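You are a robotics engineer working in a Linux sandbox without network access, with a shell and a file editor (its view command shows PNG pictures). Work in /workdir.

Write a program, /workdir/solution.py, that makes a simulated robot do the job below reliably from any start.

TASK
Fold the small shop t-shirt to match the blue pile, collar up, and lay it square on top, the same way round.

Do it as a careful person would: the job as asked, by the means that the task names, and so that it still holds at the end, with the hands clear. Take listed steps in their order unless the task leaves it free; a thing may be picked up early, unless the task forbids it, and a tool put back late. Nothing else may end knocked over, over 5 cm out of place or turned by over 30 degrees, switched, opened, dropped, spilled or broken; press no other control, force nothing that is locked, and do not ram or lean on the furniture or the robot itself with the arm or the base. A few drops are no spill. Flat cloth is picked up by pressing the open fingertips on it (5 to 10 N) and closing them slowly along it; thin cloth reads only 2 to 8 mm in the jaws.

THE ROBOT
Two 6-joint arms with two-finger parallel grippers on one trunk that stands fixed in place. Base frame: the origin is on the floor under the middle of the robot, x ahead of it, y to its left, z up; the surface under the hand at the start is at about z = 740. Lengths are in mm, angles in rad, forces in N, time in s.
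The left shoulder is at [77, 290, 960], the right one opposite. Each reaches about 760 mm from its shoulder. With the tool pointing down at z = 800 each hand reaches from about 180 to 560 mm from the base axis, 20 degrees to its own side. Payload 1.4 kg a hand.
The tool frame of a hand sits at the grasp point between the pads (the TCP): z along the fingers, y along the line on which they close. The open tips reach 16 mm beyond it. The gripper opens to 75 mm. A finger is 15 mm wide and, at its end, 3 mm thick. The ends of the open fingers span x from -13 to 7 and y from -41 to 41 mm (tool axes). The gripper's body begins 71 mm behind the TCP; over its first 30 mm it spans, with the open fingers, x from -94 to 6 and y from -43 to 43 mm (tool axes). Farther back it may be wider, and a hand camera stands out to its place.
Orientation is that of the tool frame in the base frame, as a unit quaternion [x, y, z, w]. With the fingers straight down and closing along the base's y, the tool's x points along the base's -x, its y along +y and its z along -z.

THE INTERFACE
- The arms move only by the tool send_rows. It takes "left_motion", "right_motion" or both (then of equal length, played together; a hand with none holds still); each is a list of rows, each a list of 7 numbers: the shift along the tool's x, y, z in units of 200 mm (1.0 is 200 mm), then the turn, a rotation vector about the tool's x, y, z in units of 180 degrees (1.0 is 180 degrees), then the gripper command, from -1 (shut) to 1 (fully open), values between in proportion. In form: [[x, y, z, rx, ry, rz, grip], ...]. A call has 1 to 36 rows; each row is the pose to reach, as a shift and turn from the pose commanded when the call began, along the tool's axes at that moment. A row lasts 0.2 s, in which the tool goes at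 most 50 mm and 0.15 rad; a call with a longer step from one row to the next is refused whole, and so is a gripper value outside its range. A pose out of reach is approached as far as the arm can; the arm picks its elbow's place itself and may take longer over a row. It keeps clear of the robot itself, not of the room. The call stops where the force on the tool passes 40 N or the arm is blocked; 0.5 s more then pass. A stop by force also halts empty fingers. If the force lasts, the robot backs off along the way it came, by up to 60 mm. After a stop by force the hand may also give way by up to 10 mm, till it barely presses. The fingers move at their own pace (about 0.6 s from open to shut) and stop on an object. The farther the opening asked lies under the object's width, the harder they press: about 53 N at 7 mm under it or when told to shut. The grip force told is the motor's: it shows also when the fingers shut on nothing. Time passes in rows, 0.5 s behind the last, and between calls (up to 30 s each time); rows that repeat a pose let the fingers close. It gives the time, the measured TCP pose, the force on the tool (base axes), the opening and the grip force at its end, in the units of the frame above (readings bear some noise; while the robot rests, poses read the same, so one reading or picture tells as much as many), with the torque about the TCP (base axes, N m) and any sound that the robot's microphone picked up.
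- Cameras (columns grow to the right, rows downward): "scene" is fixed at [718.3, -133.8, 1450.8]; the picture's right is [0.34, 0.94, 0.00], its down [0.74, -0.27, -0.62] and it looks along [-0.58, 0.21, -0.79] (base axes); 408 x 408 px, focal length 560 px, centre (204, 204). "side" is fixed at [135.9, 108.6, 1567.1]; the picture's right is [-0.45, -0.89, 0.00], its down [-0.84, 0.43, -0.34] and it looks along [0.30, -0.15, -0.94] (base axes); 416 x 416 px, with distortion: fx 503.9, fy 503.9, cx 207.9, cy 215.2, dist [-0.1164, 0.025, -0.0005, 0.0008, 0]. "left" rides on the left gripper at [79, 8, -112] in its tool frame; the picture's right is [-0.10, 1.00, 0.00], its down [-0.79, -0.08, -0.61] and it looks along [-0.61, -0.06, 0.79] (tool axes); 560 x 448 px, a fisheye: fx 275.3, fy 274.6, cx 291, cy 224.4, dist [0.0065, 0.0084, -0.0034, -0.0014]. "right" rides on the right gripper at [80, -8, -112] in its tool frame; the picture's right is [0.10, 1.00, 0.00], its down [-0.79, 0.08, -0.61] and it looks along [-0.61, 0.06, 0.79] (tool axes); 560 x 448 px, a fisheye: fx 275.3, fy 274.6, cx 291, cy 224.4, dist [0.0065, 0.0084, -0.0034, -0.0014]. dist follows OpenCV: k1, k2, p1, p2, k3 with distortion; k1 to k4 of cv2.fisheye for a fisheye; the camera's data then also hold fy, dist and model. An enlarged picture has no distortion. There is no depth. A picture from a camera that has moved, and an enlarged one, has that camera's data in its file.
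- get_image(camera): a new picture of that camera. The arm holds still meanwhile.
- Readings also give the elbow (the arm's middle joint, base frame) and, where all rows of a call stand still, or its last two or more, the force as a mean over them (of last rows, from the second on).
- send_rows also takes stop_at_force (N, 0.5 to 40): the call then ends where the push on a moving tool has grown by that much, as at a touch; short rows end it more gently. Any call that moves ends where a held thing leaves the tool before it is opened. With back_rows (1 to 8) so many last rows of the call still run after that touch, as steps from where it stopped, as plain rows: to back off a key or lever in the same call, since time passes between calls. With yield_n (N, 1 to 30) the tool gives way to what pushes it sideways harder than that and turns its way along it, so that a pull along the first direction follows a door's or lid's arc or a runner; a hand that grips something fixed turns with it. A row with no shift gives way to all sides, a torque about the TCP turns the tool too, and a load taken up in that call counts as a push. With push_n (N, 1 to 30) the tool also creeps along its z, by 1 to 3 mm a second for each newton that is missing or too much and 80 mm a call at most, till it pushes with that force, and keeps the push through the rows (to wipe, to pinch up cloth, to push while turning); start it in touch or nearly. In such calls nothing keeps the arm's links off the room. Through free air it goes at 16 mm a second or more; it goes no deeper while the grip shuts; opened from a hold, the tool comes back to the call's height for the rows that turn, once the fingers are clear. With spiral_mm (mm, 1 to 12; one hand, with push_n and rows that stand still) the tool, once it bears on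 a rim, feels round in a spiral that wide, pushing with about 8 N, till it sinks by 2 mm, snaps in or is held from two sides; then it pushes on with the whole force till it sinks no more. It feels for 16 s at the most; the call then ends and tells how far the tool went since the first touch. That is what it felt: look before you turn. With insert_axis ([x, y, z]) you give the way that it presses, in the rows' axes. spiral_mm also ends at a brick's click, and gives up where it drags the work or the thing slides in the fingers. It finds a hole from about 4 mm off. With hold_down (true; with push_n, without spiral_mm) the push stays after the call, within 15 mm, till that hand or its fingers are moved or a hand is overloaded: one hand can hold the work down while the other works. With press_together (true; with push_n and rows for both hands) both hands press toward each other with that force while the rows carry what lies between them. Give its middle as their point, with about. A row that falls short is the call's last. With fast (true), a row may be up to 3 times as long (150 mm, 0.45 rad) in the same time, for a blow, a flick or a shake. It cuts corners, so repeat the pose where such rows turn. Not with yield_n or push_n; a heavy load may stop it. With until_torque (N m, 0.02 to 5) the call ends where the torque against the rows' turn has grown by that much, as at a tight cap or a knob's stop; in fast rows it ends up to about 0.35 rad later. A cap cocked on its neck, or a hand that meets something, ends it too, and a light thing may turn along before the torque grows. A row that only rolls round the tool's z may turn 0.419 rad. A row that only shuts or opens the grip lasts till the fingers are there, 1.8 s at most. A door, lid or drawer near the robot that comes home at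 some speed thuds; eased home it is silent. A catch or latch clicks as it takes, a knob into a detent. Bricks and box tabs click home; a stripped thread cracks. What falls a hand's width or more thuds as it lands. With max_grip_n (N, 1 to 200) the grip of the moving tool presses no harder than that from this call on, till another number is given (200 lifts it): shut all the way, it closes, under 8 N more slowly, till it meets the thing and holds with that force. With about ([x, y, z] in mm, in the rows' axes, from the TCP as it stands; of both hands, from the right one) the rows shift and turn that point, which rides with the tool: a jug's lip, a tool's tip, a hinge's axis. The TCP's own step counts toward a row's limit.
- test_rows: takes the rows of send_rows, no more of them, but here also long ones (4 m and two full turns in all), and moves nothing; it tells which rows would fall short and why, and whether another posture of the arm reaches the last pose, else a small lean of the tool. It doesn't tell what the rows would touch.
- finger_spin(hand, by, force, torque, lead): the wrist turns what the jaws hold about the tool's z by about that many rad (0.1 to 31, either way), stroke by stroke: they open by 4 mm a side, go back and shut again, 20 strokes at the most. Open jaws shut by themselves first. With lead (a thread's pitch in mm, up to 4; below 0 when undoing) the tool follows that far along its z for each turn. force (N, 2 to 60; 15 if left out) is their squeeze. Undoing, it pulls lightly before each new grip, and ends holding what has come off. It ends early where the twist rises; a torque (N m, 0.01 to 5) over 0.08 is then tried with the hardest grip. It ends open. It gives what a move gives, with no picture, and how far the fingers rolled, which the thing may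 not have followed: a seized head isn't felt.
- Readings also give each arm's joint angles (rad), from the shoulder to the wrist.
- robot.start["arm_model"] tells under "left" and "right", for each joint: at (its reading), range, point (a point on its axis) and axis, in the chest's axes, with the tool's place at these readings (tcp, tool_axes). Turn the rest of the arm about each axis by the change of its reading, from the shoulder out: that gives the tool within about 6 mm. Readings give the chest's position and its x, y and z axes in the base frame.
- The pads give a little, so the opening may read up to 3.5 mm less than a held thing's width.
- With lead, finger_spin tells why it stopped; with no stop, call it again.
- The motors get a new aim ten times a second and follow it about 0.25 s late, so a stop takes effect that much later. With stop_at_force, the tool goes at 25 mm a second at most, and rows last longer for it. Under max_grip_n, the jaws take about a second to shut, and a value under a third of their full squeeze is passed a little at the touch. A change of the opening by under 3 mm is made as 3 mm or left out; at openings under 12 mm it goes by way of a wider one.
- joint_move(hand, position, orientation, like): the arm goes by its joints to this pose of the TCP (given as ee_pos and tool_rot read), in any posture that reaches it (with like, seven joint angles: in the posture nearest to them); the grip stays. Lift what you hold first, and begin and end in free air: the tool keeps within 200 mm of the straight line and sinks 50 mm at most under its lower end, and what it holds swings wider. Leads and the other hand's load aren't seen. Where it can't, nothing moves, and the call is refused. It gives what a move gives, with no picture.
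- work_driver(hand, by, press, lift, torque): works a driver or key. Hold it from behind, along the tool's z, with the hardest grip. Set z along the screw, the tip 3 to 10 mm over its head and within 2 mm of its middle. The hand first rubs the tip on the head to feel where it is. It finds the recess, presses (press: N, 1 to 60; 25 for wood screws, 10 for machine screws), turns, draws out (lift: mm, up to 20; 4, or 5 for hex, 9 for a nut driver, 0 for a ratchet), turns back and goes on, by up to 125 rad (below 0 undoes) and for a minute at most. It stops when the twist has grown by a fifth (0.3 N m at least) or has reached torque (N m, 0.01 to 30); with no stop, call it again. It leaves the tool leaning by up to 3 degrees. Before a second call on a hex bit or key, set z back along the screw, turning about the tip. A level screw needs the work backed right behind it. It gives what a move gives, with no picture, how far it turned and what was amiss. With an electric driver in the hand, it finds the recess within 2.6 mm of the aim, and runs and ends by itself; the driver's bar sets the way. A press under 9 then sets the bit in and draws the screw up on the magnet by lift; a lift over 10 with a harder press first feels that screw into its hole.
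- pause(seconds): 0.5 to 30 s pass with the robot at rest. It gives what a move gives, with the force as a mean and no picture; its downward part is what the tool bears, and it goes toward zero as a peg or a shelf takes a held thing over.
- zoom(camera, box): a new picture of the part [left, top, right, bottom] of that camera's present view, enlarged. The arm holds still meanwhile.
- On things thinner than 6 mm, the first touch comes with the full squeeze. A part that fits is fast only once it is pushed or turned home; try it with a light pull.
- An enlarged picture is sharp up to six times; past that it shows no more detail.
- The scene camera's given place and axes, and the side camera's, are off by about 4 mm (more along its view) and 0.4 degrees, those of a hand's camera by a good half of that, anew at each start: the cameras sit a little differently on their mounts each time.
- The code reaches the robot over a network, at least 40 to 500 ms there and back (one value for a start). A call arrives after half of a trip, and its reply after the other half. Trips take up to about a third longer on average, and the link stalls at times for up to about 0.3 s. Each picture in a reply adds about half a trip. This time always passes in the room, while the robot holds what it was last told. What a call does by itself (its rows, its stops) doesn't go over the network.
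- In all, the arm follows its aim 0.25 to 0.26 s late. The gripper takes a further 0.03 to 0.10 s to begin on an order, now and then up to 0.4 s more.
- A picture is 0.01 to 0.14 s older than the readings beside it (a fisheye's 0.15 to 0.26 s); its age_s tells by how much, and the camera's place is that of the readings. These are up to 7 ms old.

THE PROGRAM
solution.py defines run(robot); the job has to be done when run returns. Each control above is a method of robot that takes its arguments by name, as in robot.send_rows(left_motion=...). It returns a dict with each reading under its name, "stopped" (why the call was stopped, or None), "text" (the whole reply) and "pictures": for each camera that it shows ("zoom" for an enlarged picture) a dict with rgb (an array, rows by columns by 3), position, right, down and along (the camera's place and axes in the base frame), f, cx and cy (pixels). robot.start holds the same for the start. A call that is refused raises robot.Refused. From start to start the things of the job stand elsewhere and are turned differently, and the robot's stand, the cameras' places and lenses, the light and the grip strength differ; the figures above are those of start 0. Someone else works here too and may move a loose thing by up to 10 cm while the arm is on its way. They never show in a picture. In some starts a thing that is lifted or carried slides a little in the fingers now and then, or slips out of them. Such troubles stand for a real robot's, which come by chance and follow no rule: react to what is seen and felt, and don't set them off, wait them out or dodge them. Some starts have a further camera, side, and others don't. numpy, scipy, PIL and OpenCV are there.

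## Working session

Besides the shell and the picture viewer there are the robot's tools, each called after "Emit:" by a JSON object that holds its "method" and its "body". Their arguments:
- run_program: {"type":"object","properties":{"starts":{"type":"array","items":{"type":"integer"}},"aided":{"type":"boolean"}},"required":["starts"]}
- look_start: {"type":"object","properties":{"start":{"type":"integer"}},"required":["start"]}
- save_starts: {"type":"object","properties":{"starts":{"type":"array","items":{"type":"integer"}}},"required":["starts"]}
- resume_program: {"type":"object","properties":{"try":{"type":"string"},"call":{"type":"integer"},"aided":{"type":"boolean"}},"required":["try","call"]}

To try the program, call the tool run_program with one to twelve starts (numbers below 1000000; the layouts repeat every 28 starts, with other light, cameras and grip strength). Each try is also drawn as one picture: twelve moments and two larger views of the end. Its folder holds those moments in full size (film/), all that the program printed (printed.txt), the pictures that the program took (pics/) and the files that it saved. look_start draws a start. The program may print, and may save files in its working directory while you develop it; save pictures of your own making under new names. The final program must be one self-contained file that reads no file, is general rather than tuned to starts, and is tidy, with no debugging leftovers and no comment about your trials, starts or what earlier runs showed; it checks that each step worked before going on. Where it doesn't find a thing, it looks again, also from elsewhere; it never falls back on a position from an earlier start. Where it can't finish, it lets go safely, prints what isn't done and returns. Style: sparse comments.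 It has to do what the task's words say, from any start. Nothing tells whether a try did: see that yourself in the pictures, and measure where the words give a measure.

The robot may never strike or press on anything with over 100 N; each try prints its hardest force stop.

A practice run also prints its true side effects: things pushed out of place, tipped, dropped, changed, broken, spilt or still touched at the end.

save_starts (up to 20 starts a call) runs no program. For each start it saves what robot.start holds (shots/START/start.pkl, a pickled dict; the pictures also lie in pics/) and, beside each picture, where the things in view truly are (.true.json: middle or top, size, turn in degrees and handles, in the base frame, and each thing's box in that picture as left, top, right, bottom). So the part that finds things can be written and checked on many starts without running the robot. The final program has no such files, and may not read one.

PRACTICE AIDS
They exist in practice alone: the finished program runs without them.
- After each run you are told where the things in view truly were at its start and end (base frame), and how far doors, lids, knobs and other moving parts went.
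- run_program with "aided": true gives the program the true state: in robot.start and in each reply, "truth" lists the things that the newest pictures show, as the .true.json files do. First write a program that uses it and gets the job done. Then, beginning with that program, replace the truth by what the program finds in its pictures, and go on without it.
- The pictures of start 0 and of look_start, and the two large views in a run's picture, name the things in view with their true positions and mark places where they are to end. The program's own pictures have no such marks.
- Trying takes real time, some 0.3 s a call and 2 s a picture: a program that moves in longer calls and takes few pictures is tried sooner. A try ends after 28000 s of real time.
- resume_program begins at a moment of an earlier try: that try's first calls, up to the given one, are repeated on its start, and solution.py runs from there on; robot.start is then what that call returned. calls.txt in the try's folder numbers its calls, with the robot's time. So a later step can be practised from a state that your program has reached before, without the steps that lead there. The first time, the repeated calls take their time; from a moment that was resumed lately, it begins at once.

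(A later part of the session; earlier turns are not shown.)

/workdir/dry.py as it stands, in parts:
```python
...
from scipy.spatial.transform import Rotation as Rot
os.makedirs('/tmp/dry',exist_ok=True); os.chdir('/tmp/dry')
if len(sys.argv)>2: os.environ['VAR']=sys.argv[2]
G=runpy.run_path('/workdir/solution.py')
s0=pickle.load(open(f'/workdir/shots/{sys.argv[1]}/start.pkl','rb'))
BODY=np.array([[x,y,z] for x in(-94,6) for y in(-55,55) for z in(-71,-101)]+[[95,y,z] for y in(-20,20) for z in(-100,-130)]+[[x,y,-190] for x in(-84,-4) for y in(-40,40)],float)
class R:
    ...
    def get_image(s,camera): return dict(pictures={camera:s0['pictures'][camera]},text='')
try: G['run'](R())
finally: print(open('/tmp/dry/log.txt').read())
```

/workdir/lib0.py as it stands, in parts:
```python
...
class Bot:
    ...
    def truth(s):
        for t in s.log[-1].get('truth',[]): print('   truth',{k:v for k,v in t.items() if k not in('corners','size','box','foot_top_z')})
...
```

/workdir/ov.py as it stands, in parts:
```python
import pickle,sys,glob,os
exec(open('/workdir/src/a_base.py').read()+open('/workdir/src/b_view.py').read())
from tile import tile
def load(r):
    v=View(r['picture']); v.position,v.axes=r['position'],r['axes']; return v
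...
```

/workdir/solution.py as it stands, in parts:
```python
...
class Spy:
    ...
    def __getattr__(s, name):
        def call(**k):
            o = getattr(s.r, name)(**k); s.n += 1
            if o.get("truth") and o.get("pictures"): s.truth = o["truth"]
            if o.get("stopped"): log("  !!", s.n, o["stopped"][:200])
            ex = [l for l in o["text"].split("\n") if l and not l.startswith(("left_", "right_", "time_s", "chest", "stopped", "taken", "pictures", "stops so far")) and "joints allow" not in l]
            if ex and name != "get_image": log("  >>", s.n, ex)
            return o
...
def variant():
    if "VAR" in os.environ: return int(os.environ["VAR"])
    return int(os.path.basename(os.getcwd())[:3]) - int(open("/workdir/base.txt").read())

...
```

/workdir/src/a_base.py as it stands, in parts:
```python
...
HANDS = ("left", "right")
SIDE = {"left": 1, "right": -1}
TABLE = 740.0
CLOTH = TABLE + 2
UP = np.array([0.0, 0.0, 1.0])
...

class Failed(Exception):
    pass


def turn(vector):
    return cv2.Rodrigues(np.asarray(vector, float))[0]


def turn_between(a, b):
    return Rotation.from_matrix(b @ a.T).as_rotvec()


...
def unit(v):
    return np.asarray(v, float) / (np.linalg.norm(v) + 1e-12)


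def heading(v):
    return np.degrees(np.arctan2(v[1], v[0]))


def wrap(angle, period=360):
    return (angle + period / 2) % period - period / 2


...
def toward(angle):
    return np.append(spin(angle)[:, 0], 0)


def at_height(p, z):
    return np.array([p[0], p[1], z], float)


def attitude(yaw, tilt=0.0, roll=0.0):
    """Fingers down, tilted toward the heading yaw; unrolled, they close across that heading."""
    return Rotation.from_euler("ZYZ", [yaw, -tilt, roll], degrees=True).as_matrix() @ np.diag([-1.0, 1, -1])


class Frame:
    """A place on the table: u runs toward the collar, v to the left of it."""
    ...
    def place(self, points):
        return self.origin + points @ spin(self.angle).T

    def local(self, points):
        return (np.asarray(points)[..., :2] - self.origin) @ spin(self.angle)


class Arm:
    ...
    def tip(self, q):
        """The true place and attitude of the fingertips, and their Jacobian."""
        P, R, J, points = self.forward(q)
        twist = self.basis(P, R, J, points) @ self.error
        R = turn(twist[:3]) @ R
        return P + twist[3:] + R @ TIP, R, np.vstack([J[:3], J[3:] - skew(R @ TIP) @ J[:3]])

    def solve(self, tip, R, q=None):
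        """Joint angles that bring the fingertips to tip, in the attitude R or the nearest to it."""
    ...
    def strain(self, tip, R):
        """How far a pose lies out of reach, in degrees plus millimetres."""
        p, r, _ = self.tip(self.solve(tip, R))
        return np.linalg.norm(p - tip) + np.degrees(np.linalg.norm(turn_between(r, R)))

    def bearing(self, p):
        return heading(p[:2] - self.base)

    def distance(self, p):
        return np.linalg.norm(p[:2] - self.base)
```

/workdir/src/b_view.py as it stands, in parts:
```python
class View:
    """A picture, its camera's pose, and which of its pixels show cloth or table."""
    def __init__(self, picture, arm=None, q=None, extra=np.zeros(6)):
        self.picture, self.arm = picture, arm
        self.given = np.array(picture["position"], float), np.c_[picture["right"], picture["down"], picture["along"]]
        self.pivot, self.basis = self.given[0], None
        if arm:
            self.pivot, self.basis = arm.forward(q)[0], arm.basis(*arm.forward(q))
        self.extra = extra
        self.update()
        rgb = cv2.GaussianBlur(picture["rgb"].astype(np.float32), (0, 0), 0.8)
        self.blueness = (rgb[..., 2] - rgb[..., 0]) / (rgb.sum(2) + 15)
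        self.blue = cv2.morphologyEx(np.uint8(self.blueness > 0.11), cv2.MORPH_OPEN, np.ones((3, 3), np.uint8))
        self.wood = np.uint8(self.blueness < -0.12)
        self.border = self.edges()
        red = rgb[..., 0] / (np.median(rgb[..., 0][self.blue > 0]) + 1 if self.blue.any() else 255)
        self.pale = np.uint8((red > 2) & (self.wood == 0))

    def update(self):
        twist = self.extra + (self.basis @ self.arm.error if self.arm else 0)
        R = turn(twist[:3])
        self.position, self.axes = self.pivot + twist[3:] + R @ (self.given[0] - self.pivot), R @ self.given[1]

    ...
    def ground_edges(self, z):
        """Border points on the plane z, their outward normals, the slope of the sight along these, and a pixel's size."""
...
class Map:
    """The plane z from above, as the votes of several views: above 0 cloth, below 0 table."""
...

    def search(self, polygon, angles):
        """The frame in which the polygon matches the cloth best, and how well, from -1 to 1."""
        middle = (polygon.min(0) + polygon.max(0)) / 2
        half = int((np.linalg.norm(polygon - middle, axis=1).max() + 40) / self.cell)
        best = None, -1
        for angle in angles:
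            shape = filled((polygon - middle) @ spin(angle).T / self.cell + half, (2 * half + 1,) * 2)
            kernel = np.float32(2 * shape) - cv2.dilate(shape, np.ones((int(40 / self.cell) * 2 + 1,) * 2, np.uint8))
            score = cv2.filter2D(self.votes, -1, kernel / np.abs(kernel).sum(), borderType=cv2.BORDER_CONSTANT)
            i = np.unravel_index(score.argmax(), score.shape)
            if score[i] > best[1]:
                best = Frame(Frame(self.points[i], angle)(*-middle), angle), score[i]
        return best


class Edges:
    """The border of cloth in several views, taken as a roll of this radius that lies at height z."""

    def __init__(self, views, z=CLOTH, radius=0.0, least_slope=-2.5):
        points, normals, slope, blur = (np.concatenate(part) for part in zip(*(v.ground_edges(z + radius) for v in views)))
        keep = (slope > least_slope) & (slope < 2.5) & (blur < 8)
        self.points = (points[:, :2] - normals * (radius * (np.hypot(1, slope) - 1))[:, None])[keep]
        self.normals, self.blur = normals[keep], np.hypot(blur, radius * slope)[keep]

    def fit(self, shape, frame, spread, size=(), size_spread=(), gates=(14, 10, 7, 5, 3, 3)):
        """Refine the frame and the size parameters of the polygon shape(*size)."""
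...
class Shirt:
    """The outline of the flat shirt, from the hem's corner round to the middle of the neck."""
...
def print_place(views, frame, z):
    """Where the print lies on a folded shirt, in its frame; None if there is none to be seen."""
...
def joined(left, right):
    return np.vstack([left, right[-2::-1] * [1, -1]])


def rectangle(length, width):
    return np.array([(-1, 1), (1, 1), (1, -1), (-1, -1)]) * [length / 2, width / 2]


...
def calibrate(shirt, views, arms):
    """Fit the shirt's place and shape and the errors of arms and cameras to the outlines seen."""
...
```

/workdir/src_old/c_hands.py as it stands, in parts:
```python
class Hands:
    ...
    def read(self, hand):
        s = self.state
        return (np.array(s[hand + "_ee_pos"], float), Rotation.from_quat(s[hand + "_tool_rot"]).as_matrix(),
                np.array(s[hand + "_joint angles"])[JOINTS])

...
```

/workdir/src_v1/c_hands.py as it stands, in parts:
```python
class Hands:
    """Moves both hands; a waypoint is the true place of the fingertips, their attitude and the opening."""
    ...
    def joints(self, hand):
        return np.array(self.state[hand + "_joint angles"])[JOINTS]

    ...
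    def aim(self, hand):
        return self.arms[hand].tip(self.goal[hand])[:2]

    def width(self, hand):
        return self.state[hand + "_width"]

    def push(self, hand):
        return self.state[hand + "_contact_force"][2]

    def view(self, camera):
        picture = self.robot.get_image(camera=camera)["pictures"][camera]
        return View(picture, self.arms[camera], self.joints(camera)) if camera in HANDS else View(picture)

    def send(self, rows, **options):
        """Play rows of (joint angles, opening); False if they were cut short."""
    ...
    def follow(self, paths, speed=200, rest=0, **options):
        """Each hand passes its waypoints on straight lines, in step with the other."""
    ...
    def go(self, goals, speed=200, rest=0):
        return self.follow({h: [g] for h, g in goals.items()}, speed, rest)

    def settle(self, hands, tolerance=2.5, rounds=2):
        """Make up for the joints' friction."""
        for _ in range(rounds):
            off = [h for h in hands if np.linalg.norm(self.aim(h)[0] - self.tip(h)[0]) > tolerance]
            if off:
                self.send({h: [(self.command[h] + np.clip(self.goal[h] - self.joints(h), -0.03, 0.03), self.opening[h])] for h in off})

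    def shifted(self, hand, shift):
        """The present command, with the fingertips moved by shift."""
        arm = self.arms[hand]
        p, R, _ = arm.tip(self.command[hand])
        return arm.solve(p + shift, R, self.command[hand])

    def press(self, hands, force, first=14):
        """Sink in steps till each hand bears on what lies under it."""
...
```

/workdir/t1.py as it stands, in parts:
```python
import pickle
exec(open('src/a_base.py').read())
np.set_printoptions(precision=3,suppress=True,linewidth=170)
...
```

View /workdir/v/t.png

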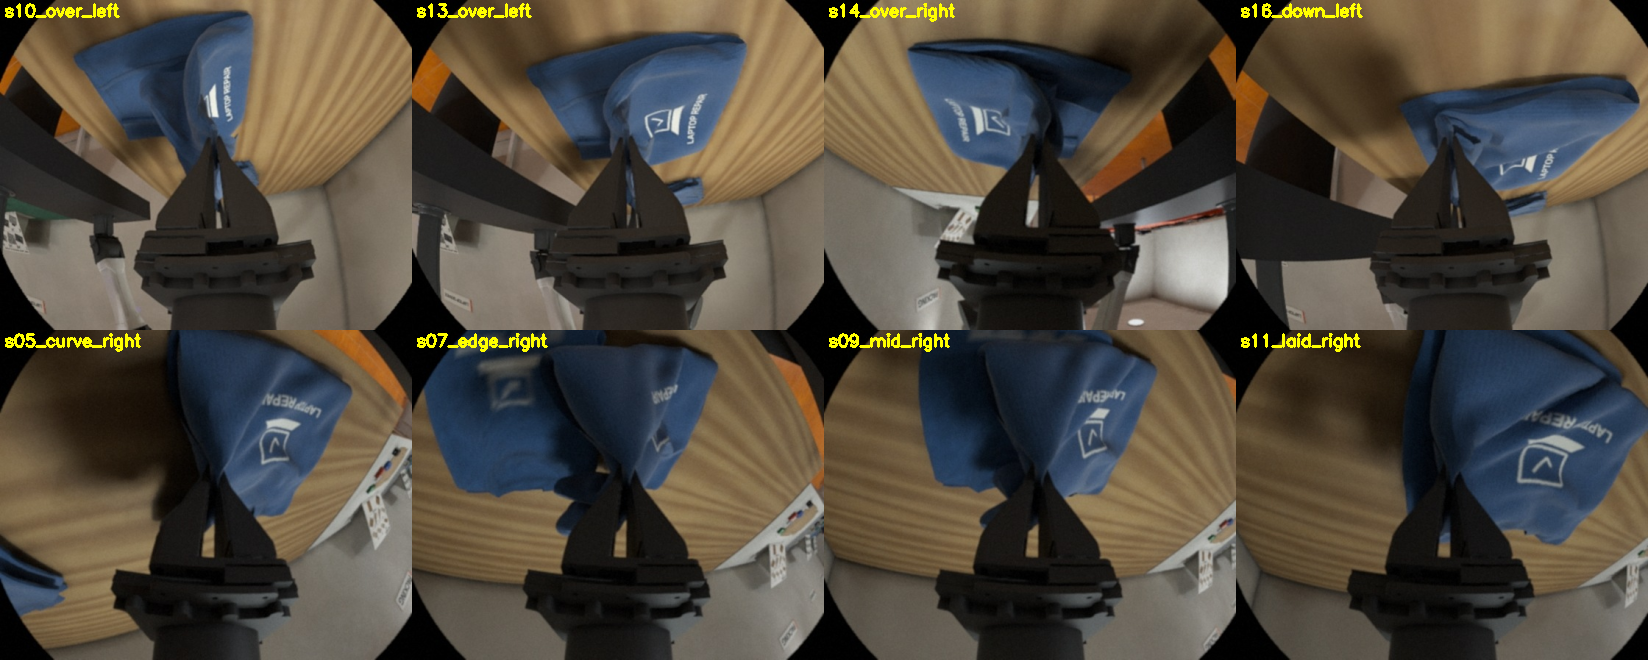

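```bash
cd /workdir && python3 - <<'EOF'
import re
p='src/a_base.py'; s=open(p).read()
s=s.replace('''class Failed(Exception):
    pass
''','''class Failed(Exception):
    """The job cannot go on."""


class Missed(Failed):
    """A step went amiss and may be tried again."""
''')
s=s.replace('''def attitude(yaw, tilt=0.0, roll=0.0):
    """Fingers down, tilted toward the heading yaw; unrolled, they close across that heading."""
    return Rotation.from_euler("ZYZ", [yaw, -tilt, roll], degrees=True).as_matrix() @ np.diag([-1.0, 1, -1])
''','''def attitude(yaw, tilt=0.0, roll=0.0, lean=0.0):
    """Fingers down, tilted toward the heading yaw and leaning to its left; unrolled, they close across it."""
    R = Rotation.from_euler("ZYZ", [yaw, -tilt, roll], degrees=True).as_matrix() @ np.diag([-1.0, 1, -1])
    return R @ turn([-np.radians(lean), 0, 0])


def sideways(hand, yaw, inward, lean=0.0):
    """Fingers closing along the heading yaw and leaning that way, tilted toward the other hand's side."""
    return attitude(yaw - 90 * SIDE[hand], inward, lean=lean * SIDE[hand])


def blend(a, b, t):
    return turn(turn_between(a, b) * t) @ a
''')
s=s.replace('''    def bearing(self, p):''','''    def least_tilt(self, tip, yaw):
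        beyond = tip + 15 * toward(self.bearing(tip)) + 15 * UP
        return next((tilt for tilt in range(0, 45, 5) if self.strain(beyond, attitude(yaw, tilt)) < 1.5), 45)

    def bearing(self, p):''')
open(p,'w').write(s)

p='src/b_view.py'; s=open(p).read()
s=s.replace('''    def search(self, polygon, angles):''','''    def agreement(self, polygon, spot, radius):
        """How well the votes along the polygon's border, near the spot, bear it out, from -1 to 1."""
        inside = self.inside(polygon)
        band = cv2.morphologyEx(np.uint8(inside), cv2.MORPH_GRADIENT, np.ones((int(35 / self.cell) * 2 + 1,) * 2, np.uint8))
        votes = (self.votes * (2 * inside - 1))[(band > 0) & (np.linalg.norm(self.points[..., :2] - spot[:2], axis=2) < radius)]
        return votes.sum() / (np.abs(votes).sum() + 20)

    def search(self, polygon, angles):''')
s=s.replace('''    def __init__(self, views, z=CLOTH, radius=0.0, least_slope=-2.5):
        points, normals, slope, blur = (np.concatenate(part) for part in zip(*(v.ground_edges(z + radius) for v in views)))
        keep = (slope > least_slope) & (slope < 2.5) & (blur < 8)
''','''    def __init__(self, views, z=CLOTH, radius=0.0, least_slope=-2.5, spot=np.zeros(2), within=np.inf):
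        points, normals, slope, blur = (np.concatenate(part) for part in zip(*(v.ground_edges(z + radius) for v in views)))
        keep = (slope > least_slope) & (slope < 2.5) & (blur < 8) & (np.linalg.norm(points[:, :2] - spot[:2], axis=1) < within)
''')
s=s.replace('''        self.normals, self.blur = normals[keep], np.hypot(blur, radius * slope)[keep]
''','''        self.normals, self.blur = normals[keep], np.hypot(blur, radius * slope)[keep]
''')
open(p,'w').write(s)

p='src/c_hands.py'; s=open(p).read()
s=s.replace('''    def view(self, camera):
        picture = self.robot.get_image(camera=camera)["pictures"][camera]
        return View(picture, self.arms[camera], self.joints(camera)) if camera in HANDS else View(picture)
''','''    def view(self, camera, extra=np.zeros(6)):
        picture = self.robot.get_image(camera=camera)["pictures"][camera]
        return View(picture, self.arms[camera], self.joints(camera)) if camera in HANDS else View(picture, extra=extra)
''')
s+='''
    def close(self, hands, drift=np.zeros(3)):
        """Shut the fingers slowly; True if each hand then holds something."""
        shares = np.minimum(np.arange(1, 9) / 6, 1)
        self.send({h: [(self.shifted(h, drift * t), self.opening[h] * (1 - t)) for t in shares] for h in hands})
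        return self.holding(hands)

    def holding(self, hands):
        return all(self.width(h) > 0.4 for h in hands)

    def slide(self, hand, shift, force):
        """Move a hand that presses on the cloth by shift, keeping up its push."""
        goal = self.tip(hand)[0] + shift
        for _ in range(10):
            miss = at_height(goal - self.tip(hand)[0], 0)
            if miss @ unit(shift) < 10:
                break
            step = unit(miss) * min(np.linalg.norm(miss), 60) + UP * np.clip(1.3 * (self.push(hand) - force), -5, 5)
            if not self.send({hand: [(self.shifted(hand, step * t), self.opening[hand]) for t in (0.25, 0.5, 0.75, 1)]}):
                break
        self.goal[hand] = self.joints(hand)

    def rise(self, hands, z):
        low = [h for h in hands if self.aim(h)[0][2] < z - 5]
        if low:
            self.go({h: (at_height(self.aim(h)[0], z), self.aim(h)[1]) for h in low})
'''
open(p,'w').write(s)
EOF
cat > src/d_job.py <<'EOF'


# Half the outline of the shirt with its side folded in, and the visible size of a folded shirt.
STRIP = np.array([(0, 98), (250, 108), (470, 108), (490, 70), (503, 56), (490, 35), (485, 0)], float)
FOLDED = (226, 204)
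PILE_TOP = TABLE + 41
# A towed packet pivots about a point this far behind its middle.
AXLE = 62

T = dict(corner=(25, 168), corner_to=(25, 48), corner_apex=45, sleeve=(355, 250), sleeve_to=(362, -30), sleeve_apex=110, sleeve_yaw=25,
         land=70, climb=850, beyond=8)


class Job:
    """The steps of the job; self.shirt is the frame at the hem's middle, self.packet that of the folded shirt."""

    def __init__(self, robot):
        self.hands = Hands(robot)
        self.arms = self.hands.arms
        self.mounts = {camera: np.zeros(6) for camera in robot.start["pictures"] if camera not in HANDS}
        self.halves = self.shirt = self.packet = self.size = self.pile = self.nearest = self.hem = None

    def outline(self):
        return joined(self.halves["left"], self.halves["right"])

    def glance(self, *hands):
        return [self.hands.view(h) for h in hands] + [self.hands.view(*mount) for mount in self.mounts.items()]

    def lookout(self, hand, centre, side=None, height=950):
        arm = self.arms[hand]
        p = at_height(centre, 0) + 150 * toward(90 * SIDE[hand] if side is None else side)
        p = at_height(arm.base, height) + toward(arm.bearing(p)) * np.clip(arm.distance(p), 260, 440)
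        yaw = arm.bearing(p) + np.clip(wrap(heading(centre[:2] - p[:2]) - arm.bearing(p)), -105, 105)
        return p, attitude(yaw), 75

    def look(self, centre):
        self.hands.rise(HANDS, 850)
        self.hands.go({h: self.lookout(h, centre) for h in HANDS}, 240, rest=1)
        return self.glance(*HANDS)

    def rest(self, hand):
        return np.array([320, 430 * SIDE[hand], 930]), attitude(-30 * SIDE[hand]), 75

    def alone(self, hand, goal):
        """Move one hand to its goal and the other out of its way."""
        self.hands.rise(HANDS, 830)
        self.hands.go({h: goal if h == hand else self.rest(h) for h in HANDS}, 240)

    def search(self, outline, guess, turns=24):
        """Look for the cloth near its last place, then round it: its rough frame, and the views."""
        centre, views = guess(*(outline.min(0) + outline.max(0)) / 2), []
        for shift in ((0, 0, 0), (-80, 150, 0), (80, -150, 0)):
            views += self.look(centre + shift)
            chart = Map(views, CLOTH, 6, self.pile.place(rectangle(290, 270)))
            frame, score = chart.search(outline, guess.angle + np.arange(-turns, turns + 1, 4))
            if score > 0.4:
                return frame, views
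        raise Failed("the shirt is not to be seen")

    def find_shirt(self):
        frame, views = self.search(self.outline(), self.shirt)
        self.shirt = Edges(views, radius=2).fit(self.outline, frame, 20)[0]
        return views

    def find_packet(self):
        frame, views = self.search(rectangle(*FOLDED), self.packet, 40)
        self.packet, self.size = Edges(views, radius=7, least_slope=-1).fit(rectangle, frame, 20, FOLDED, (20, 20))

    def refit(self, views, outline, frame, spot, within, radius=0):
        """The frame as these views show it round the spot."""
        at = Frame(frame(*spot), frame.angle)
        at = Edges(views, radius=radius, spot=at.origin, within=within).fit(lambda: outline - spot, at, 20)[0]
        frame = Frame(at(-spot[0], -spot[1]), at.angle)
        if Map(views, CLOTH + radius, 5).agreement(frame.place(outline), at.origin, within) < 0.5:
            raise Missed("the shirt is not where it was")
        return frame

    def survey(self):
        """Find the shirt and the pile, and calibrate arms and cameras on the shirt's outline."""
        H = self.hands
        views = [H.view(h) for h in HANDS]
        for p, yaw, tilt, roll in (((480, 150, 900), -20, 15, 20), ((400, 300, 950), 90, 0, 0),
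                                   ((420, 250, 955), -5, 10, -70), ((300, 400, 930), 20, 0, -60)):
            H.go({h: (np.array(p) * [1, SIDE[h], 1], attitude(yaw * SIDE[h], tilt, roll * SIDE[h]), 20) for h in HANDS}, 240, rest=1)
            views += [H.view(h) for h in HANDS]
        fixed = {camera: H.view(camera) for camera in self.mounts}
        views += fixed.values()
        frame, score = Map(views, CLOTH, 10).search(Shirt(None).outline(), range(-180, 180, 5))
        if score < 0.4:
            raise Missed("no flat shirt is to be seen")
        shirt = calibrate(Shirt(frame), views, self.arms)
        self.mounts = {camera: view.extra for camera, view in fixed.items()}
        self.shirt, self.halves = shirt.frame, dict.fromkeys(HANDS, shirt.half)
        covered = self.shirt.place(self.outline())
        self.pile, score = Map(views, PILE_TOP - 6, 8, covered).search(rectangle(244, 215), range(-90, 90, 6))
        if score < 0.25:
            raise Missed("no pile is to be seen")
        self.nearest = covered[:, 0].min() - 20

    def push_along(self, hand, spot, shift):
        """Press on the cloth with open fingers and slide it."""
        H, arm = self.hands, self.arms[hand]
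        yaw = arm.bearing(spot + shift / 2)
        R = attitude(yaw, max(arm.least_tilt(spot, yaw), arm.least_tilt(spot + shift, yaw)))
        self.alone(hand, (spot + 110 * UP, R, 50))
        H.go({hand: (spot + 18 * UP, R)})
        H.press([hand], 5, 10)
        H.slide(hand, shift, 5)
        H.rise([hand], 850)

    def centre(self):
        """Bring the shirt to where both arms reach across it."""
        S, outline = self.shirt, self.outline()
        rim = S.place(np.concatenate([np.linspace(a, b, 8) for a, b in zip(outline, np.roll(outline, 1, 0))]))

        def farthest(shift):
            return max(self.arms[h].distance(S(350, -30 * SIDE[h]) + shift) for h in HANDS)

        def gap(shift):
            return np.linalg.norm(np.maximum(np.abs(self.pile.local(rim + shift[:2])) - [122, 112], 0), axis=1).min()
        if farthest(np.zeros(3)) < 645:
            return
        room = max(rim[:, 0].min() - self.nearest, 0)
        shifts = [np.array([-dx, dy, 0.0]) for dx in (0, room / 2, room) for dy in range(-160, 161, 10)]
        shift = min((s for s in shifts if gap(s) >= min(25, gap(np.zeros(3)))),
                    key=lambda s: max(farthest(s), 600) + 0.15 * np.linalg.norm(s))
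        if np.linalg.norm(shift) < 25:
            return
        hand = "left" if shift[1] > 0 else "right"
        self.push_along(hand, S(255, 0) + 125 * unit(shift), shift)
        self.shirt = Frame(S.origin + shift[:2], S.angle)
        self.find_shirt()

    def pinch(self, goals, force):
        H = self.hands
        H.go({h: (at_height(p, TABLE + 20), R) for h, (p, R) in goals.items()})
        H.settle(goals, rounds=1)
        if not H.press(goals, force, 10) or not H.close(goals):
            raise Missed("the fingers got no hold of the cloth")

    def carry(self, paths, speed=120, rest=0):
        if not self.hands.follow(paths, speed, rest) or not self.hands.holding(paths):
            raise Missed("the cloth slipped from the fingers")

    def flip(self, hand, spot, target, apex, tilt=None, swing=0):
        """Pinch the flat shirt at the spot and lay that over onto the target."""
        H, arm, S = self.hands, self.arms[hand], self.shirt
        spot, target = (np.array(p) * [1, SIDE[hand]] for p in (spot, target))
        Ra = attitude(S.angle, arm.least_tilt(S(*spot), S.angle) if tilt is None else tilt)
        self.alone(hand, (S(*spot, 850), Ra, 36))
        H.go({hand: (S(*spot, TABLE + 45), Ra)}, rest=1)
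        a, b = self.refit([H.view(hand)], self.outline(), S, spot, 120)(*spot), S(*target)
        yaw = S.angle - swing * SIDE[hand]
        Rb = attitude(yaw, arm.least_tilt(b, yaw) if tilt is None else tilt)
        self.pinch({hand: (a, Ra)}, 7)
        self.carry({hand: [(at_height(a + (b - a) * (1 - np.cos(np.pi * t)) / 2, TABLE + 4 + 10 * t + apex * abs(np.sin(np.pi * t)) ** 1.3),
                            blend(Ra, Rb, t)) for t in np.arange(1, 9) / 8]})
        p = H.aim(hand)[0]
        away = p + 25 * unit(b - a)
        H.follow({hand: [(p, Rb, 40), (away, Rb), (away + 70 * UP, Rb)]}, 120)

    def fold_side(self, hand):
        self.flip(hand, T["corner"], T["corner_to"], T["corner_apex"], -15)
        self.flip(hand, T["sleeve"], T["sleeve_to"], T["sleeve_apex"], swing=T["sleeve_yaw"])
        self.halves[hand] = STRIP
        self.find_shirt()

    def draw_near(self):
        """Slide the upper half toward the robot till both hands reach the shoulders from above."""
        self.hem = self.shirt.origin
        for _ in range(3):
            S = self.shirt

            def farthest(shift):
                return max(self.arms[h].distance(S(446, 84 * SIDE[h]) + shift) for h in HANDS)
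            if farthest(np.zeros(3)) < 530:
                return
            shifts = [length * toward(S.angle + 180 + a) for length in range(30, 260, 10) for a in range(-16, 17, 4)]
            shift = min(shifts, key=lambda s: max(farthest(s), 512) + 0.2 * np.linalg.norm(s))
            self.push_along("right", S(max(225, 300 - S.origin[0] - shift[0]), 0), shift)
            guess = Frame(S.origin + shift[:2], S.angle)
            self.shirt = self.refit(self.look(guess(400, 0)), self.outline(), guess, (420, 0), 170, 2)
        raise Failed("the shoulders stay out of reach")

    def fold_down(self):
        """Lift the shoulders and lay them over onto the hem."""
        H, S = self.hands, self.shirt

        def both(F, u, z, lean, *opening):
            return {h: (F(u, 90 * SIDE[h], TABLE + z), sideways(h, F.angle, 30, lean), *opening) for h in HANDS}

        def path(*points):
            return {h: [p[h] for p in points] for h in HANDS}
        H.rise(HANDS, 850)
        H.follow({h: [(S(430, 160 * SIDE[h], 880), sideways(h, S.angle, 30, 10), 62),
                      (S(446, 84 * SIDE[h], 800), sideways(h, S.angle, 35))] for h in HANDS}, 200, rest=1)
        S = self.refit([H.view(h) for h in HANDS], self.outline(), S, (446, 0), 160, 2)
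        self.pinch({h: (S(446, 84 * SIDE[h]), sideways(h, S.angle, 35)) for h in HANDS}, 8)
        ahead = heading(S(446, 0)[:2] - self.hem)
        F = Frame(self.hem + toward(ahead)[:2] * max(0, 245 - self.hem[0]), ahead)
        u = F.local(S(446, 0))[0]
        self.carry(path(both(F, u + 5, 60, 15), both(F, max(u + 20, (u + 310) / 2), 160, 25), both(F, 305, 265, 35),
                        both(F, 235, 225, 15), both(F, 180, 165, 5)), rest=1)
        F = self.refit(self.glance(*HANDS), self.outline(), F, (0, 0), 170, 2)
        self.carry(path(both(F, 128, 100, 0), both(F, T["land"] + 20, 50, 0), both(F, T["land"], 20, 0)), rest=1)
        H.follow(path(both(F, T["land"], 20, 0, 30), both(F, T["land"] - 33, 20, -5), both(F, T["land"] - 40, 110, -5)), 120)
        self.packet = Frame(F(112, 0), F.angle + 180)

    def turn_round(self):
        """Tow the packet round by its fold till the collar points away from the robot."""
        H, hand, radius = self.hands, "left", 126
        self.find_packet()
        K, spot = self.packet, (13 - self.size[0] / 2, 0)
        self.alone(hand, (K(*spot, 850), sideways(hand, K.angle + 180, 24, -4), 42))
        H.go({hand: (K(*spot, TABLE + 55), sideways(hand, K.angle + 180, 24, -4))}, rest=1)
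        K = self.refit([H.view(hand)], rectangle(*self.size), K, spot, 160, 7)
        first = wrap(K.angle + 180)
        self.pinch({hand: (K(*spot), sideways(hand, first, 24, -4))}, 6)
        angles = np.linspace(first, 145, 10)
        axles = np.array([K(AXLE, 0) + radius * (toward(first + 90) - toward(a + 90)) for a in angles])
        axles += toward(first) * np.clip(self.nearest + 255 - axles[-1, 0], 30, 100)
        path = [(p + (AXLE + 103) * toward(a) + 55 * UP, sideways(hand, a, 24, -4)) for p, a in zip(axles, angles)]
        ahead, (p, R) = toward(angles[-1]), path[-1]
        p = at_height(p + 35 * ahead, TABLE + 18)
        self.carry({hand: [(K(spot[0] - 10, 0) + 22 * UP, path[0][1]), *path, (p, R)]})
        H.follow({hand: [(p, R, 30), (p + 35 * ahead, R), (p + 40 * ahead + 100 * UP, R)]}, 100)
        self.packet = Frame(p - 103 * ahead, angles[-1] - 185)

    def find_pile(self):
        H, views = self.hands, []
        for side in (110, 180, -90):
            self.alone("right", self.lookout("right", self.pile(0, 0), side, 930))
            H.go({"right": H.aim("right")})
            views.append(H.view("right"))
        frame, score = Map(views, PILE_TOP - 6, 6, self.packet.place(rectangle(290, 270))).search(rectangle(244, 215), range(-90, 90, 4))
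        frame = Edges(views, PILE_TOP - 15, 6, 0.2).fit(rectangle, frame, 30, FOLDED, (3, 3))[0]
        mark = print_place(views, frame, PILE_TOP - 2)
        if score < 0.3 or mark is None:
            raise Missed("the pile is not to be seen")
        frame = Frame(frame.origin, frame.angle + 90 * round(wrap(heading(-mark)) / 90))
        self.pile = Edges(views, PILE_TOP - 15, 6, 0.2).fit(rectangle, frame, 30, FOLDED, (3, 3))[0]

    def tow_plan(self, pull):
        """The spot to grip, and the way (place, heading of the pull) that brings the packet to the pile along the heading pull."""
        K, P, depth = self.packet, self.pile, self.size[1] / 2 - 18
        spot = np.array([depth * np.tan(np.radians(wrap(pull + 90 - P.angle))), -depth])
        first = K.angle + heading(spot)
        a, b = K(0, 0) - AXLE * toward(first), P(0, 0) - (AXLE + 330) * toward(pull)
        span = np.linalg.norm(b - a) / 3
        knots = np.array([a, a + span * toward(first), b - span * toward(pull), b])
        way = []
        for t in np.linspace(0, 1, 11):
            axle = np.array([(1 - t) ** 3, 3 * t * (1 - t) ** 2, 3 * t * t * (1 - t), t ** 3]) @ knots
            ahead = unit(np.array([(1 - t) ** 2, 2 * t * (1 - t), t * t]) @ np.diff(knots, axis=0))
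            way.append((axle + (AXLE + np.linalg.norm(spot)) * ahead, heading(ahead)))
        return spot, way

    def tow_cost(self, pull):
        spot, way = self.tow_plan(pull)
        places, angles = np.array([p for p, _ in way]), np.array([a for _, a in way])
        bend = np.abs(wrap(np.diff(angles))) / np.linalg.norm(np.diff(places, axis=0), axis=1)
        corners = np.vstack([Frame(p, a - heading(spot)).place(rectangle(*self.size) - spot) for p, a in way[3:]])
        edge = min(self.nearest, self.pile.place(rectangle(*FOLDED))[:, 0].min() - 20)
        far = max(self.arms["right"].distance(p) for p in places[3:])
        return (spot[0] / 40) ** 2 + (bend.max() / 0.2) ** 2 + (max(0, edge - corners[:, 0].min()) / 15) ** 2 + (max(0, far - 580) / 15) ** 2

    def stack(self):
        """Take the packet by its side and draw it up onto the pile."""
        H, hand = self.hands, "right"
        self.find_pile()
        self.find_packet()
        pull = min(self.pile.angle - 90 + np.arange(-32, 33, 2), key=self.tow_cost)
        K, spot = self.packet, self.tow_plan(pull)[0]

        def before(K, z):
            R = attitude(K.angle + 4, lean=30)
            return K(spot[0], spot[1] - 30, TABLE + z) + 25.5 * R[:, 1], R, 48
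        self.alone(hand, before(K, 110))
        H.go({hand: before(K, 50)}, rest=1)
        self.packet = K = self.refit([H.view(hand)], rectangle(*self.size), K, spot, 170, 7)
        H.go({hand: before(K, 12)})
        H.settle([hand], rounds=1)
        H.press([hand], 3, 8)
        H.send({hand: [(H.shifted(hand, (30 * toward(K.angle + 90) + 2 * UP) * t), 48) for t in np.arange(1, 5) / 4]})
        if not H.close([hand], -9 * UP):
            raise Missed("the fingers got no hold of the folded shirt")
        H.goal[hand] = H.joints(hand)
        way = self.tow_plan(pull)[1]
        self.carry({hand: [(at_height(p, TABLE + 55), attitude(a - heading(spot), 8, lean=30)) for p, a in way[1:]]}, rest=1)
        H.view(hand)
        P, ahead = self.pile, toward(pull)
        end = P(*spot) + T["beyond"] * ahead
        self.carry({hand: [(at_height(end - back * ahead, z), attitude(P.angle, 8, lean=lean))
                           for back, z, lean in ((260, T["climb"] - 10, 25), (190, T["climb"], 20), (85, T["climb"] - 5, 12), (28, 820, 8))]}, 100, rest=1)
        H.view(hand)
        p, R = at_height(end, PILE_TOP + 19), attitude(P.angle, 8, lean=5)
        self.carry({hand: [(p, R)]}, 80)
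        H.settle([hand], rounds=1)
        H.view(hand)
        away = p + 50 * toward(P.angle - 90)
        H.follow({hand: [(p, R, 30), (away, attitude(P.angle, 12)), (away + 90 * UP, attitude(P.angle, 12), 50)]}, 100)

    def check(self):
        for side in (-90, 180, 110):
            self.alone("right", self.lookout("right", self.pile(0, 0), side, 940))
            self.hands.go({"right": self.hands.aim("right")})
            self.hands.view("right")

    def clear(self):
        """Let go and lift both hands."""
        H = self.hands
        H.go({h: (*H.aim(h), 50) for h in HANDS}, rest=2)
        H.rise(HANDS, 880)

    def steps(self):
        return [("find the shirt and the pile", self.survey), ("bring the shirt into reach", self.centre),
                ("fold the right side in", lambda: self.fold_side("right")), ("fold the left side in", lambda: self.fold_side("left")),
                ("draw the shoulders near", self.draw_near), ("fold the shirt in half", self.fold_down),
                ("turn it round", self.turn_round), ("lay it on the pile", self.stack), ("check", self.check)]
EOF
cat > src/dbg.py <<'EOF'

import os, pickle, time, traceback
np.set_printoptions(precision=1, suppress=True, linewidth=170)
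T0 = time.time(); LOGF = open("log.txt", "w"); REC = []; TAG = ["start"]
def log(*a): print(*a, file=LOGF, flush=True)
def variant():
    if "VAR" in os.environ: return int(os.environ["VAR"])
    return int(os.path.basename(os.getcwd())[:3]) - int(open("/workdir/base.txt").read())
def start_number(): return int(os.getcwd().split("start")[1]) if "start" in os.getcwd() else 0
class Spy:
    def __init__(s, r): s.r = r; s.start = r.start; s.Refused = r.Refused; s.n = 0; s.truth = {}; s.note(r.start)
    def note(s, o):
        for t in o.get("truth") or []:
            s.truth["shirt" if "small" in t["name"] else "pile%d" % (t["centre"][2] > 760)] = t
    def __getattr__(s, name):
        def call(**k):
            o = getattr(s.r, name)(**k); s.n += 1
            if o.get("pictures"): s.note(o)
            if o.get("stopped"): log("  !!", s.n, o["stopped"][:200])
            ex = [l for l in o["text"].split("\n") if l and not l.startswith(("left_", "right_", "time_s", "chest", "stopped", "taken", "pictures", "stops so far")) and "joints allow" not in l]
            if ex and name != "get_image": log("  >>", s.n, ex)
            return o
        return call
def fr(F): return None if F is None else f"({F.origin[0]:.0f},{F.origin[1]:.0f})@{F.angle:.1f}"
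def show(H, tag, hs=HANDS):
    for h in hs:
        p, R = H.tip(h); g, G = H.aim(h); c = H.arms[h].tip(H.command[h])[0]
        log(f"  {tag} #{H.robot.n} t={H.state['time_s']:.0f}/{time.time()-T0:.0f} {h[0]} tip={p.round()} err={(p-g).round()} cmd={(c-p).round()} rerr={np.degrees(turn_between(G,R)).round()} F={np.array(H.state[h+'_contact_force']).round()} w={H.width(h)}")
def after(cls, name, f):
    old = getattr(cls, name)
    def new(s, *a, **k):
        try: r = old(s, *a, **k)
        except Exception as e: f(s, e, *a); raise
        f(s, r, *a); return r
    setattr(cls, name, new)
def _view(H, v, cam, *_):
    if isinstance(v, Exception): return
    REC.append(dict(tag=TAG[0], cam=cam, picture={**v.picture, "rgb": cv2.imencode(".jpg", v.picture["rgb"], [1, 95])[1]}, view=v, n=H.robot.n, truth=dict(H.robot.truth)))
def dump():
    pickle.dump([{**{k: x for k, x in r.items() if k != "view"}, "position": r["view"].position, "axes": r["view"].axes} for r in REC], open("rec.pkl", "wb"))
after(Hands, "view", _view)
after(Hands, "press", lambda H, r, hs, *a: show(H, f"press {r}", hs))
after(Hands, "close", lambda H, r, hs, *a: show(H, f"close {r}", hs))
after(Hands, "slide", lambda H, r, h, s, *a: show(H, f"slide {s.round()}", [h]))
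after(Job, "carry", lambda J, r, p, *a: show(J.hands, "carry", p))
after(Job, "refit", lambda J, r, v, o, F, spot, *a: log(f"  refit pic{len(REC)}", spot, F(*spot)[:2].round(), "->", r if isinstance(r, Exception) else f"{(r(*spot)-F(*spot))[:2].round()} {r.angle-F.angle:.1f}"))
after(Map, "agreement", lambda M, r, *a: log(f"  agree {r:.2f}"))
after(Map, "search", lambda M, r, *a: log(f"  search {fr(r[0])} {r[1]:.2f}"))
after(Job, "find_packet", lambda J, r: log(f"  packet pic{len(REC)}", fr(J.packet), J.size))
_leg = Hands.leg
def leg(arm, start, tip, R, opening=None):
    s = arm.strain(np.array(tip, float), R)
    if s > 6: log("  strain", round(s, 1), np.array(tip).round(), "q", np.degrees(arm.solve(np.array(tip, float), R)).round())
    return _leg(arm, start, tip, R, opening)
Hands.leg = staticmethod(leg)
def save_state(J, k):
    pickle.dump(dict(n=J.hands.robot.n, err={h: J.arms[h].error for h in HANDS}, hands={a: getattr(J.hands, a) for a in ("command", "goal", "opening")},
                     job={a: (("F", x.origin, x.angle) if isinstance(x, Frame) else x) for a, x in J.__dict__.items() if a not in ("hands", "arms")}), open(f"state{k}.pkl", "wb"))
    if k == 0: pickle.dump(J.hands.robot.start, open("start.pkl", "wb"))
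def load_state(robot, run, k):
    spy = Spy(robot); spy.start = {**pickle.load(open(f"/workdir/runs/{run}/start.pkl", "rb")), **{a: x for a, x in robot.start.items() if a != "pictures"}}
    J = Job(spy); d = pickle.load(open(f"/workdir/runs/{run}/state{k}.pkl", "rb"))
    for h in HANDS: J.arms[h].error = d["err"][h]
    J.hands.__dict__.update(d["hands"])
    J.__dict__.update({a: Frame(*x[1:]) if isinstance(x, tuple) and x[0] == "F" else x for a, x in d["job"].items()})
    return J
def play(J, first=0, last=99):
    for k, (name, step) in enumerate(J.steps()):
        if not first <= k <= last: continue
        TAG[0] = f"{k}"; log(f"== {k} {name}")
        try: step()
        except Exception as e:
            log("FAILED", traceback.format_exc()[-400:]); print("failed", name, repr(e))
            TAG[0] = "fail"; J.glance(*HANDS); J.clear(); J.look(J.hands.tip("left")[0] * [1, 0, 1]); dump(); return
        log(f"-- {k} call {J.hands.robot.n} t={J.hands.state['time_s']:.0f}/{time.time()-T0:.0f} pics {len(REC)} shirt", fr(J.shirt), "packet", fr(J.packet), "pile", fr(J.pile))
        log("   truth", {a: b for a, b in J.hands.robot.truth.get("shirt", {}).items() if a not in ("name", "box", "corners")})
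        save_state(J, k); dump()
EOF
cat > src/f1.py <<'EOF'

def run(robot):
    play(Job(Spy(robot)))
EOF
cat > build.py <<'EOF'
import sys
# usage: build.py part part ...
open('solution.py','w').write(''.join(open(f'src/{f}.py').read() for f in ['a_base','b_view','c_hands','d_job','dbg']+sys.argv[1:]))
EOF
python3 - <<'EOF'
s=open('/workdir/dry.py').read()
s=s.replace("try: G['run'](R())","""J=G['Job']; Frame=G['Frame']; log=G['log']
import json
th=json.load(open(f'/workdir/shots/{sys.argv[1]}/pics/000_scene.true.json'))['things']
L=pickle.load(open('/workdir/layouts.pkl','rb'))[int(sys.argv[1])%28]
def survey(s):
    s.shirt=Frame(L['hem'],L['A']); s.pile=Frame(L['pile'],L['P']); s.halves=dict.fromkeys(G['HANDS'],G['Shirt'].TYPICAL); s.nearest=s.shirt.place(s.outline())[:,0].min()-20
J.survey=survey
J.find_shirt=lambda s:s.look(s.shirt(250,0))
def fp(s): s.look(s.packet(0,0)); s.size=np.array([230,212.])
J.find_packet=fp
J.refit=lambda s,v,o,F,*a:F
def fpile(s):
    for side in (110,180,-90): s.alone("right", s.lookout("right", s.pile(0, 0), side, 930))
J.find_pile=fpile
class V:
    picture=dict(rgb=np.zeros((2,2,3),np.uint8)); position=axes=0
G['Hands'].view=lambda *a:V()
_tp=J.tow_plan
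G['after'](J,'stack',lambda s,r:log('  PULL',(p:=min(s.pile.angle-90+np.arange(-32,33,2),key=s.tow_cost)),s.tow_cost(p).round(1),s.tow_plan(p)[0]))
try: G['run'](R())""")
s=s.replace("'/tmp/dry'","f'/tmp/dry{sys.argv[1]}'").replace("open('/tmp/dry/log.txt')","open('log.txt')")
open('/workdir/dry.py','w').write(s)
EOF
python3 build.py f1 && time python3 dry.py 1 | grep -v truth | cut -c1-150
```

```text
== 0 find the shirt and the pile
-- 0 call 0 t=0/0 pics 0 shirt (246,-10)@-3.0 packet None pile (424,-450)@20.0
== 1 bring the shirt into reach
-- 1 call 0 t=0/0 pics 0 shirt (246,-10)@-3.0 packet None pile (424,-450)@20.0
== 2 fold the right side in
  press True #5 t=8/0 r tip=[ 262. -179.  743.] err=[ -0.  -0. -17.] cmd=[ 0.  0. -0.] rerr=[-0.  0.  0.] F=[0. 0. 6.] w=36.0
  close True #6 t=10/0 r tip=[ 262. -179.  743.] err=[ -0.  -0. -17.] cmd=[ 0.  0. -0.] rerr=[-0.  0.  0.] F=[0. 0. 6.] w=2.5
  carry #7 t=12/0 r tip=[268. -59. 754.] err=[-0. -0. -0.] cmd=[0. 0. 0.] rerr=[-0. -0. -0.] F=[0 0 0] w=2.5
  press True #14 t=21/0 r tip=[ 587. -278.  743.] err=[  0.  -0. -17.] cmd=[-0.  0. -0.] rerr=[ 0.  0. -0.] F=[0. 0. 6.] w=36.0
  close True #15 t=24/0 r tip=[ 587. -278.  743.] err=[  0.  -0. -17.] cmd=[-0.  0. -0.] rerr=[ 0.  0. -0.] F=[0. 0. 6.] w=2.5
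  carry #16 t=28/0 r tip=[609.   1. 754.] err=[ 0. -0.  0.] cmd=[-0.  0. -0.] rerr=[ 0.  0. -0.] F=[0 0 0] w=2.5
-- 2 call 19 t=34/1 pics 0 shirt (246,-10)@-3.0 packet None pile (424,-450)@20.0
== 3 fold the left side in
  press True #24 t=42/1 l tip=[279. 156. 743.] err=[  0.   0. -17.] cmd=[-0. -0.  0.] rerr=[ 0.  0. -0.] F=[0. 0. 6.] w=36.0
  close True #25 t=44/1 l tip=[279. 156. 743.] err=[  0.   0. -17.] cmd=[-0. -0.  0.] rerr=[ 0.  0. -0.] F=[0. 0. 6.] w=2.5
  carry #26 t=46/1 l tip=[273.  37. 754.] err=[ 0.  0. -0.] cmd=[-0. -0.  0.] rerr=[-0. -0. -0.] F=[0 0 0] w=2.5
  press True #33 t=56/1 l tip=[613. 221. 743.] err=[  0.   0. -17.] cmd=[-0. -0. -0.] rerr=[-0.  0.  0.] F=[0. 0. 6.] w=36.0
  close True #34 t=58/1 l tip=[613. 221. 743.] err=[  0.   0. -17.] cmd=[-0. -0. -0.] rerr=[-0.  0.  0.] F=[0. 0. 6.] w=2.5
  carry #35 t=63/1 l tip=[606. -59. 754.] err=[0. 0. 0.] cmd=[-0. -0. -0.] rerr=[-0.  0.  0.] F=[0 0 0] w=2.5
-- 3 call 38 t=68/1 pics 0 shirt (246,-10)@-3.0 packet None pile (424,-450)@20.0
== 4 draw the shoulders near
  press True #42 t=74/1 r tip=[474. -22. 745.] err=[  0.   0. -15.] cmd=[-0. -0.  0.] rerr=[-0.  0. -0.] F=[0. 0. 5.] w=50.0
  slide [-174.   46.    0.] #45 t=78/1 r tip=[300.  25. 745.] err=[0. 0. 0.] cmd=[-0. -0. -0.] rerr=[0. 0. 0.] F=[0. 0. 5.] w=50.0
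-- 4 call 47 t=83/1 pics 0 shirt (72,36)@-3.0 packet None pile (424,-450)@20.0
== 5 fold the shirt in half
  press True #52 t=90/1 l tip=[521.  97. 739.] err=[ -0.   0. -21.] cmd=[ 0. -0.  0.] rerr=[ 0.  0. -0.] F=[0. 0. 9.] w=62.0
  press True #52 t=90/1 r tip=[513. -70. 739.] err=[  0.   0. -21.] cmd=[-0. -0. -0.] rerr=[-0.  0.  0.] F=[0. 0. 9.] w=62.0
  close True #53 t=92/1 l tip=[521.  97. 739.] err=[ -0.   0. -21.] cmd=[ 0. -0.  0.] rerr=[ 0.  0. -0.] F=[0. 0. 9.] w=2.5
  close True #53 t=92/2 r tip=[513. -70. 739.] err=[  0.   0. -21.] cmd=[-0. -0. -0.] rerr=[-0.  0.  0.] F=[0. 0. 9.] w=2.5
  carry #54 t=98/2 l tip=[417.  95. 905.] err=[ 0.  0. -0.] cmd=[-0. -0.  0.] rerr=[ 0.  0. -0.] F=[0 0 0] w=2.5
  carry #54 t=98/2 r tip=[433. -84. 905.] err=[0. 0. 0.] cmd=[-0. -0. -0.] rerr=[-0.  0.  0.] F=[0 0 0] w=2.5
  carry #55 t=100/2 l tip=[307.  86. 760.] err=[-0.  0.  0.] cmd=[ 0. -0. -0.] rerr=[ 0.  0. -0.] F=[0 0 0] w=2.5
  carry #55 t=100/2 r tip=[323. -94. 760.] err=[0. 0. 0.] cmd=[-0. -0. -0.] rerr=[-0.  0.  0.] F=[0 0 0] w=2.5
-- 5 call 56 t=102/2 pics 0 shirt (72,36)@-3.0 packet (357,-0)@184.9 pile (424,-450)@20.0
== 6 turn it round
  press True #62 t=111/2 l tip=[459.   9. 744.] err=[ -0.   0. -16.] cmd=[ 0. -0.  0.] rerr=[ 0.  0. -0.] F=[0. 0. 6.] w=42.00000000000001
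  close True #63 t=113/2 l tip=[459.   9. 744.] err=[ -0.   0. -16.] cmd=[ 0. -0.  0.] rerr=[ 0.  0. -0.] F=[0. 0. 6.] w=2.5
  strain 8.5 [559.  17. 797.] q [ 26.  67.  40.  55.  68. -56.]
  carry #65 t=122/2 l tip=[293. 347. 758.] err=[0. 0. 0.] cmd=[-0. -0. -0.] rerr=[ 0.  0. -0.] F=[0 0 0] w=2.5
  >> 66 ['BEAM left', 'BEAM left']
-- 6 call 66 t=125/2 pics 0 shirt (72,36)@-3.0 packet (377,287)@-40.0 pile (424,-450)@20.0
== 7 lay it on the pile
  strain 39.3 [318.  56. 950.] q [ 59.  46.  40.  85. 103.  -0.]
  press True #77 t=151/3 r tip=[303. 225. 746.] err=[  0.  -0. -19.] cmd=[-0.  0.  0.] rerr=[-0.  0.  0.] F=[0. 0. 4.] w=48.0
  close True #79 t=155/3 r tip=[322. 248. 739.] err=[ 20.  23. -26.] cmd=[-0.  0.  0.] rerr=[-0.  0.  0.] F=[0. 0. 9.] w=2.5
  carry #80 t=161/3 r tip=[ 383. -213.  795.] err=[1. 0. 0.] cmd=[-1. -0. -0.] rerr=[-0. -0.  0.] F=[0 0 0] w=2.5
  carry #81 t=166/3 r tip=[ 437. -518.  820.] err=[1. 0. 0.] cmd=[-1. -0. -0.] rerr=[-0. -0.  0.] F=[0 0 0] w=2.5
  carry #82 t=167/3 r tip=[ 442. -546.  800.] err=[1. 0. 0.] cmd=[-1. -0. -0.] rerr=[-0. -0.  0.] F=[0 0 0] w=2.5
  PULL -80.0 1.8 [-15.5 -88. ]
-- 7 call 83 t=169/3 pics 0 shirt (72,36)@-3.0 packet (377,287)@-40.0 pile (424,-450)@20.0
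== 8 check
-- 8 call 89 t=181/3 pics 0 shirt (72,36)@-3.0 packet (377,287)@-40.0 pile (424,-450)@20.0

real	0m3.956s
user	0m3.605s
sys	0m0.160s
```

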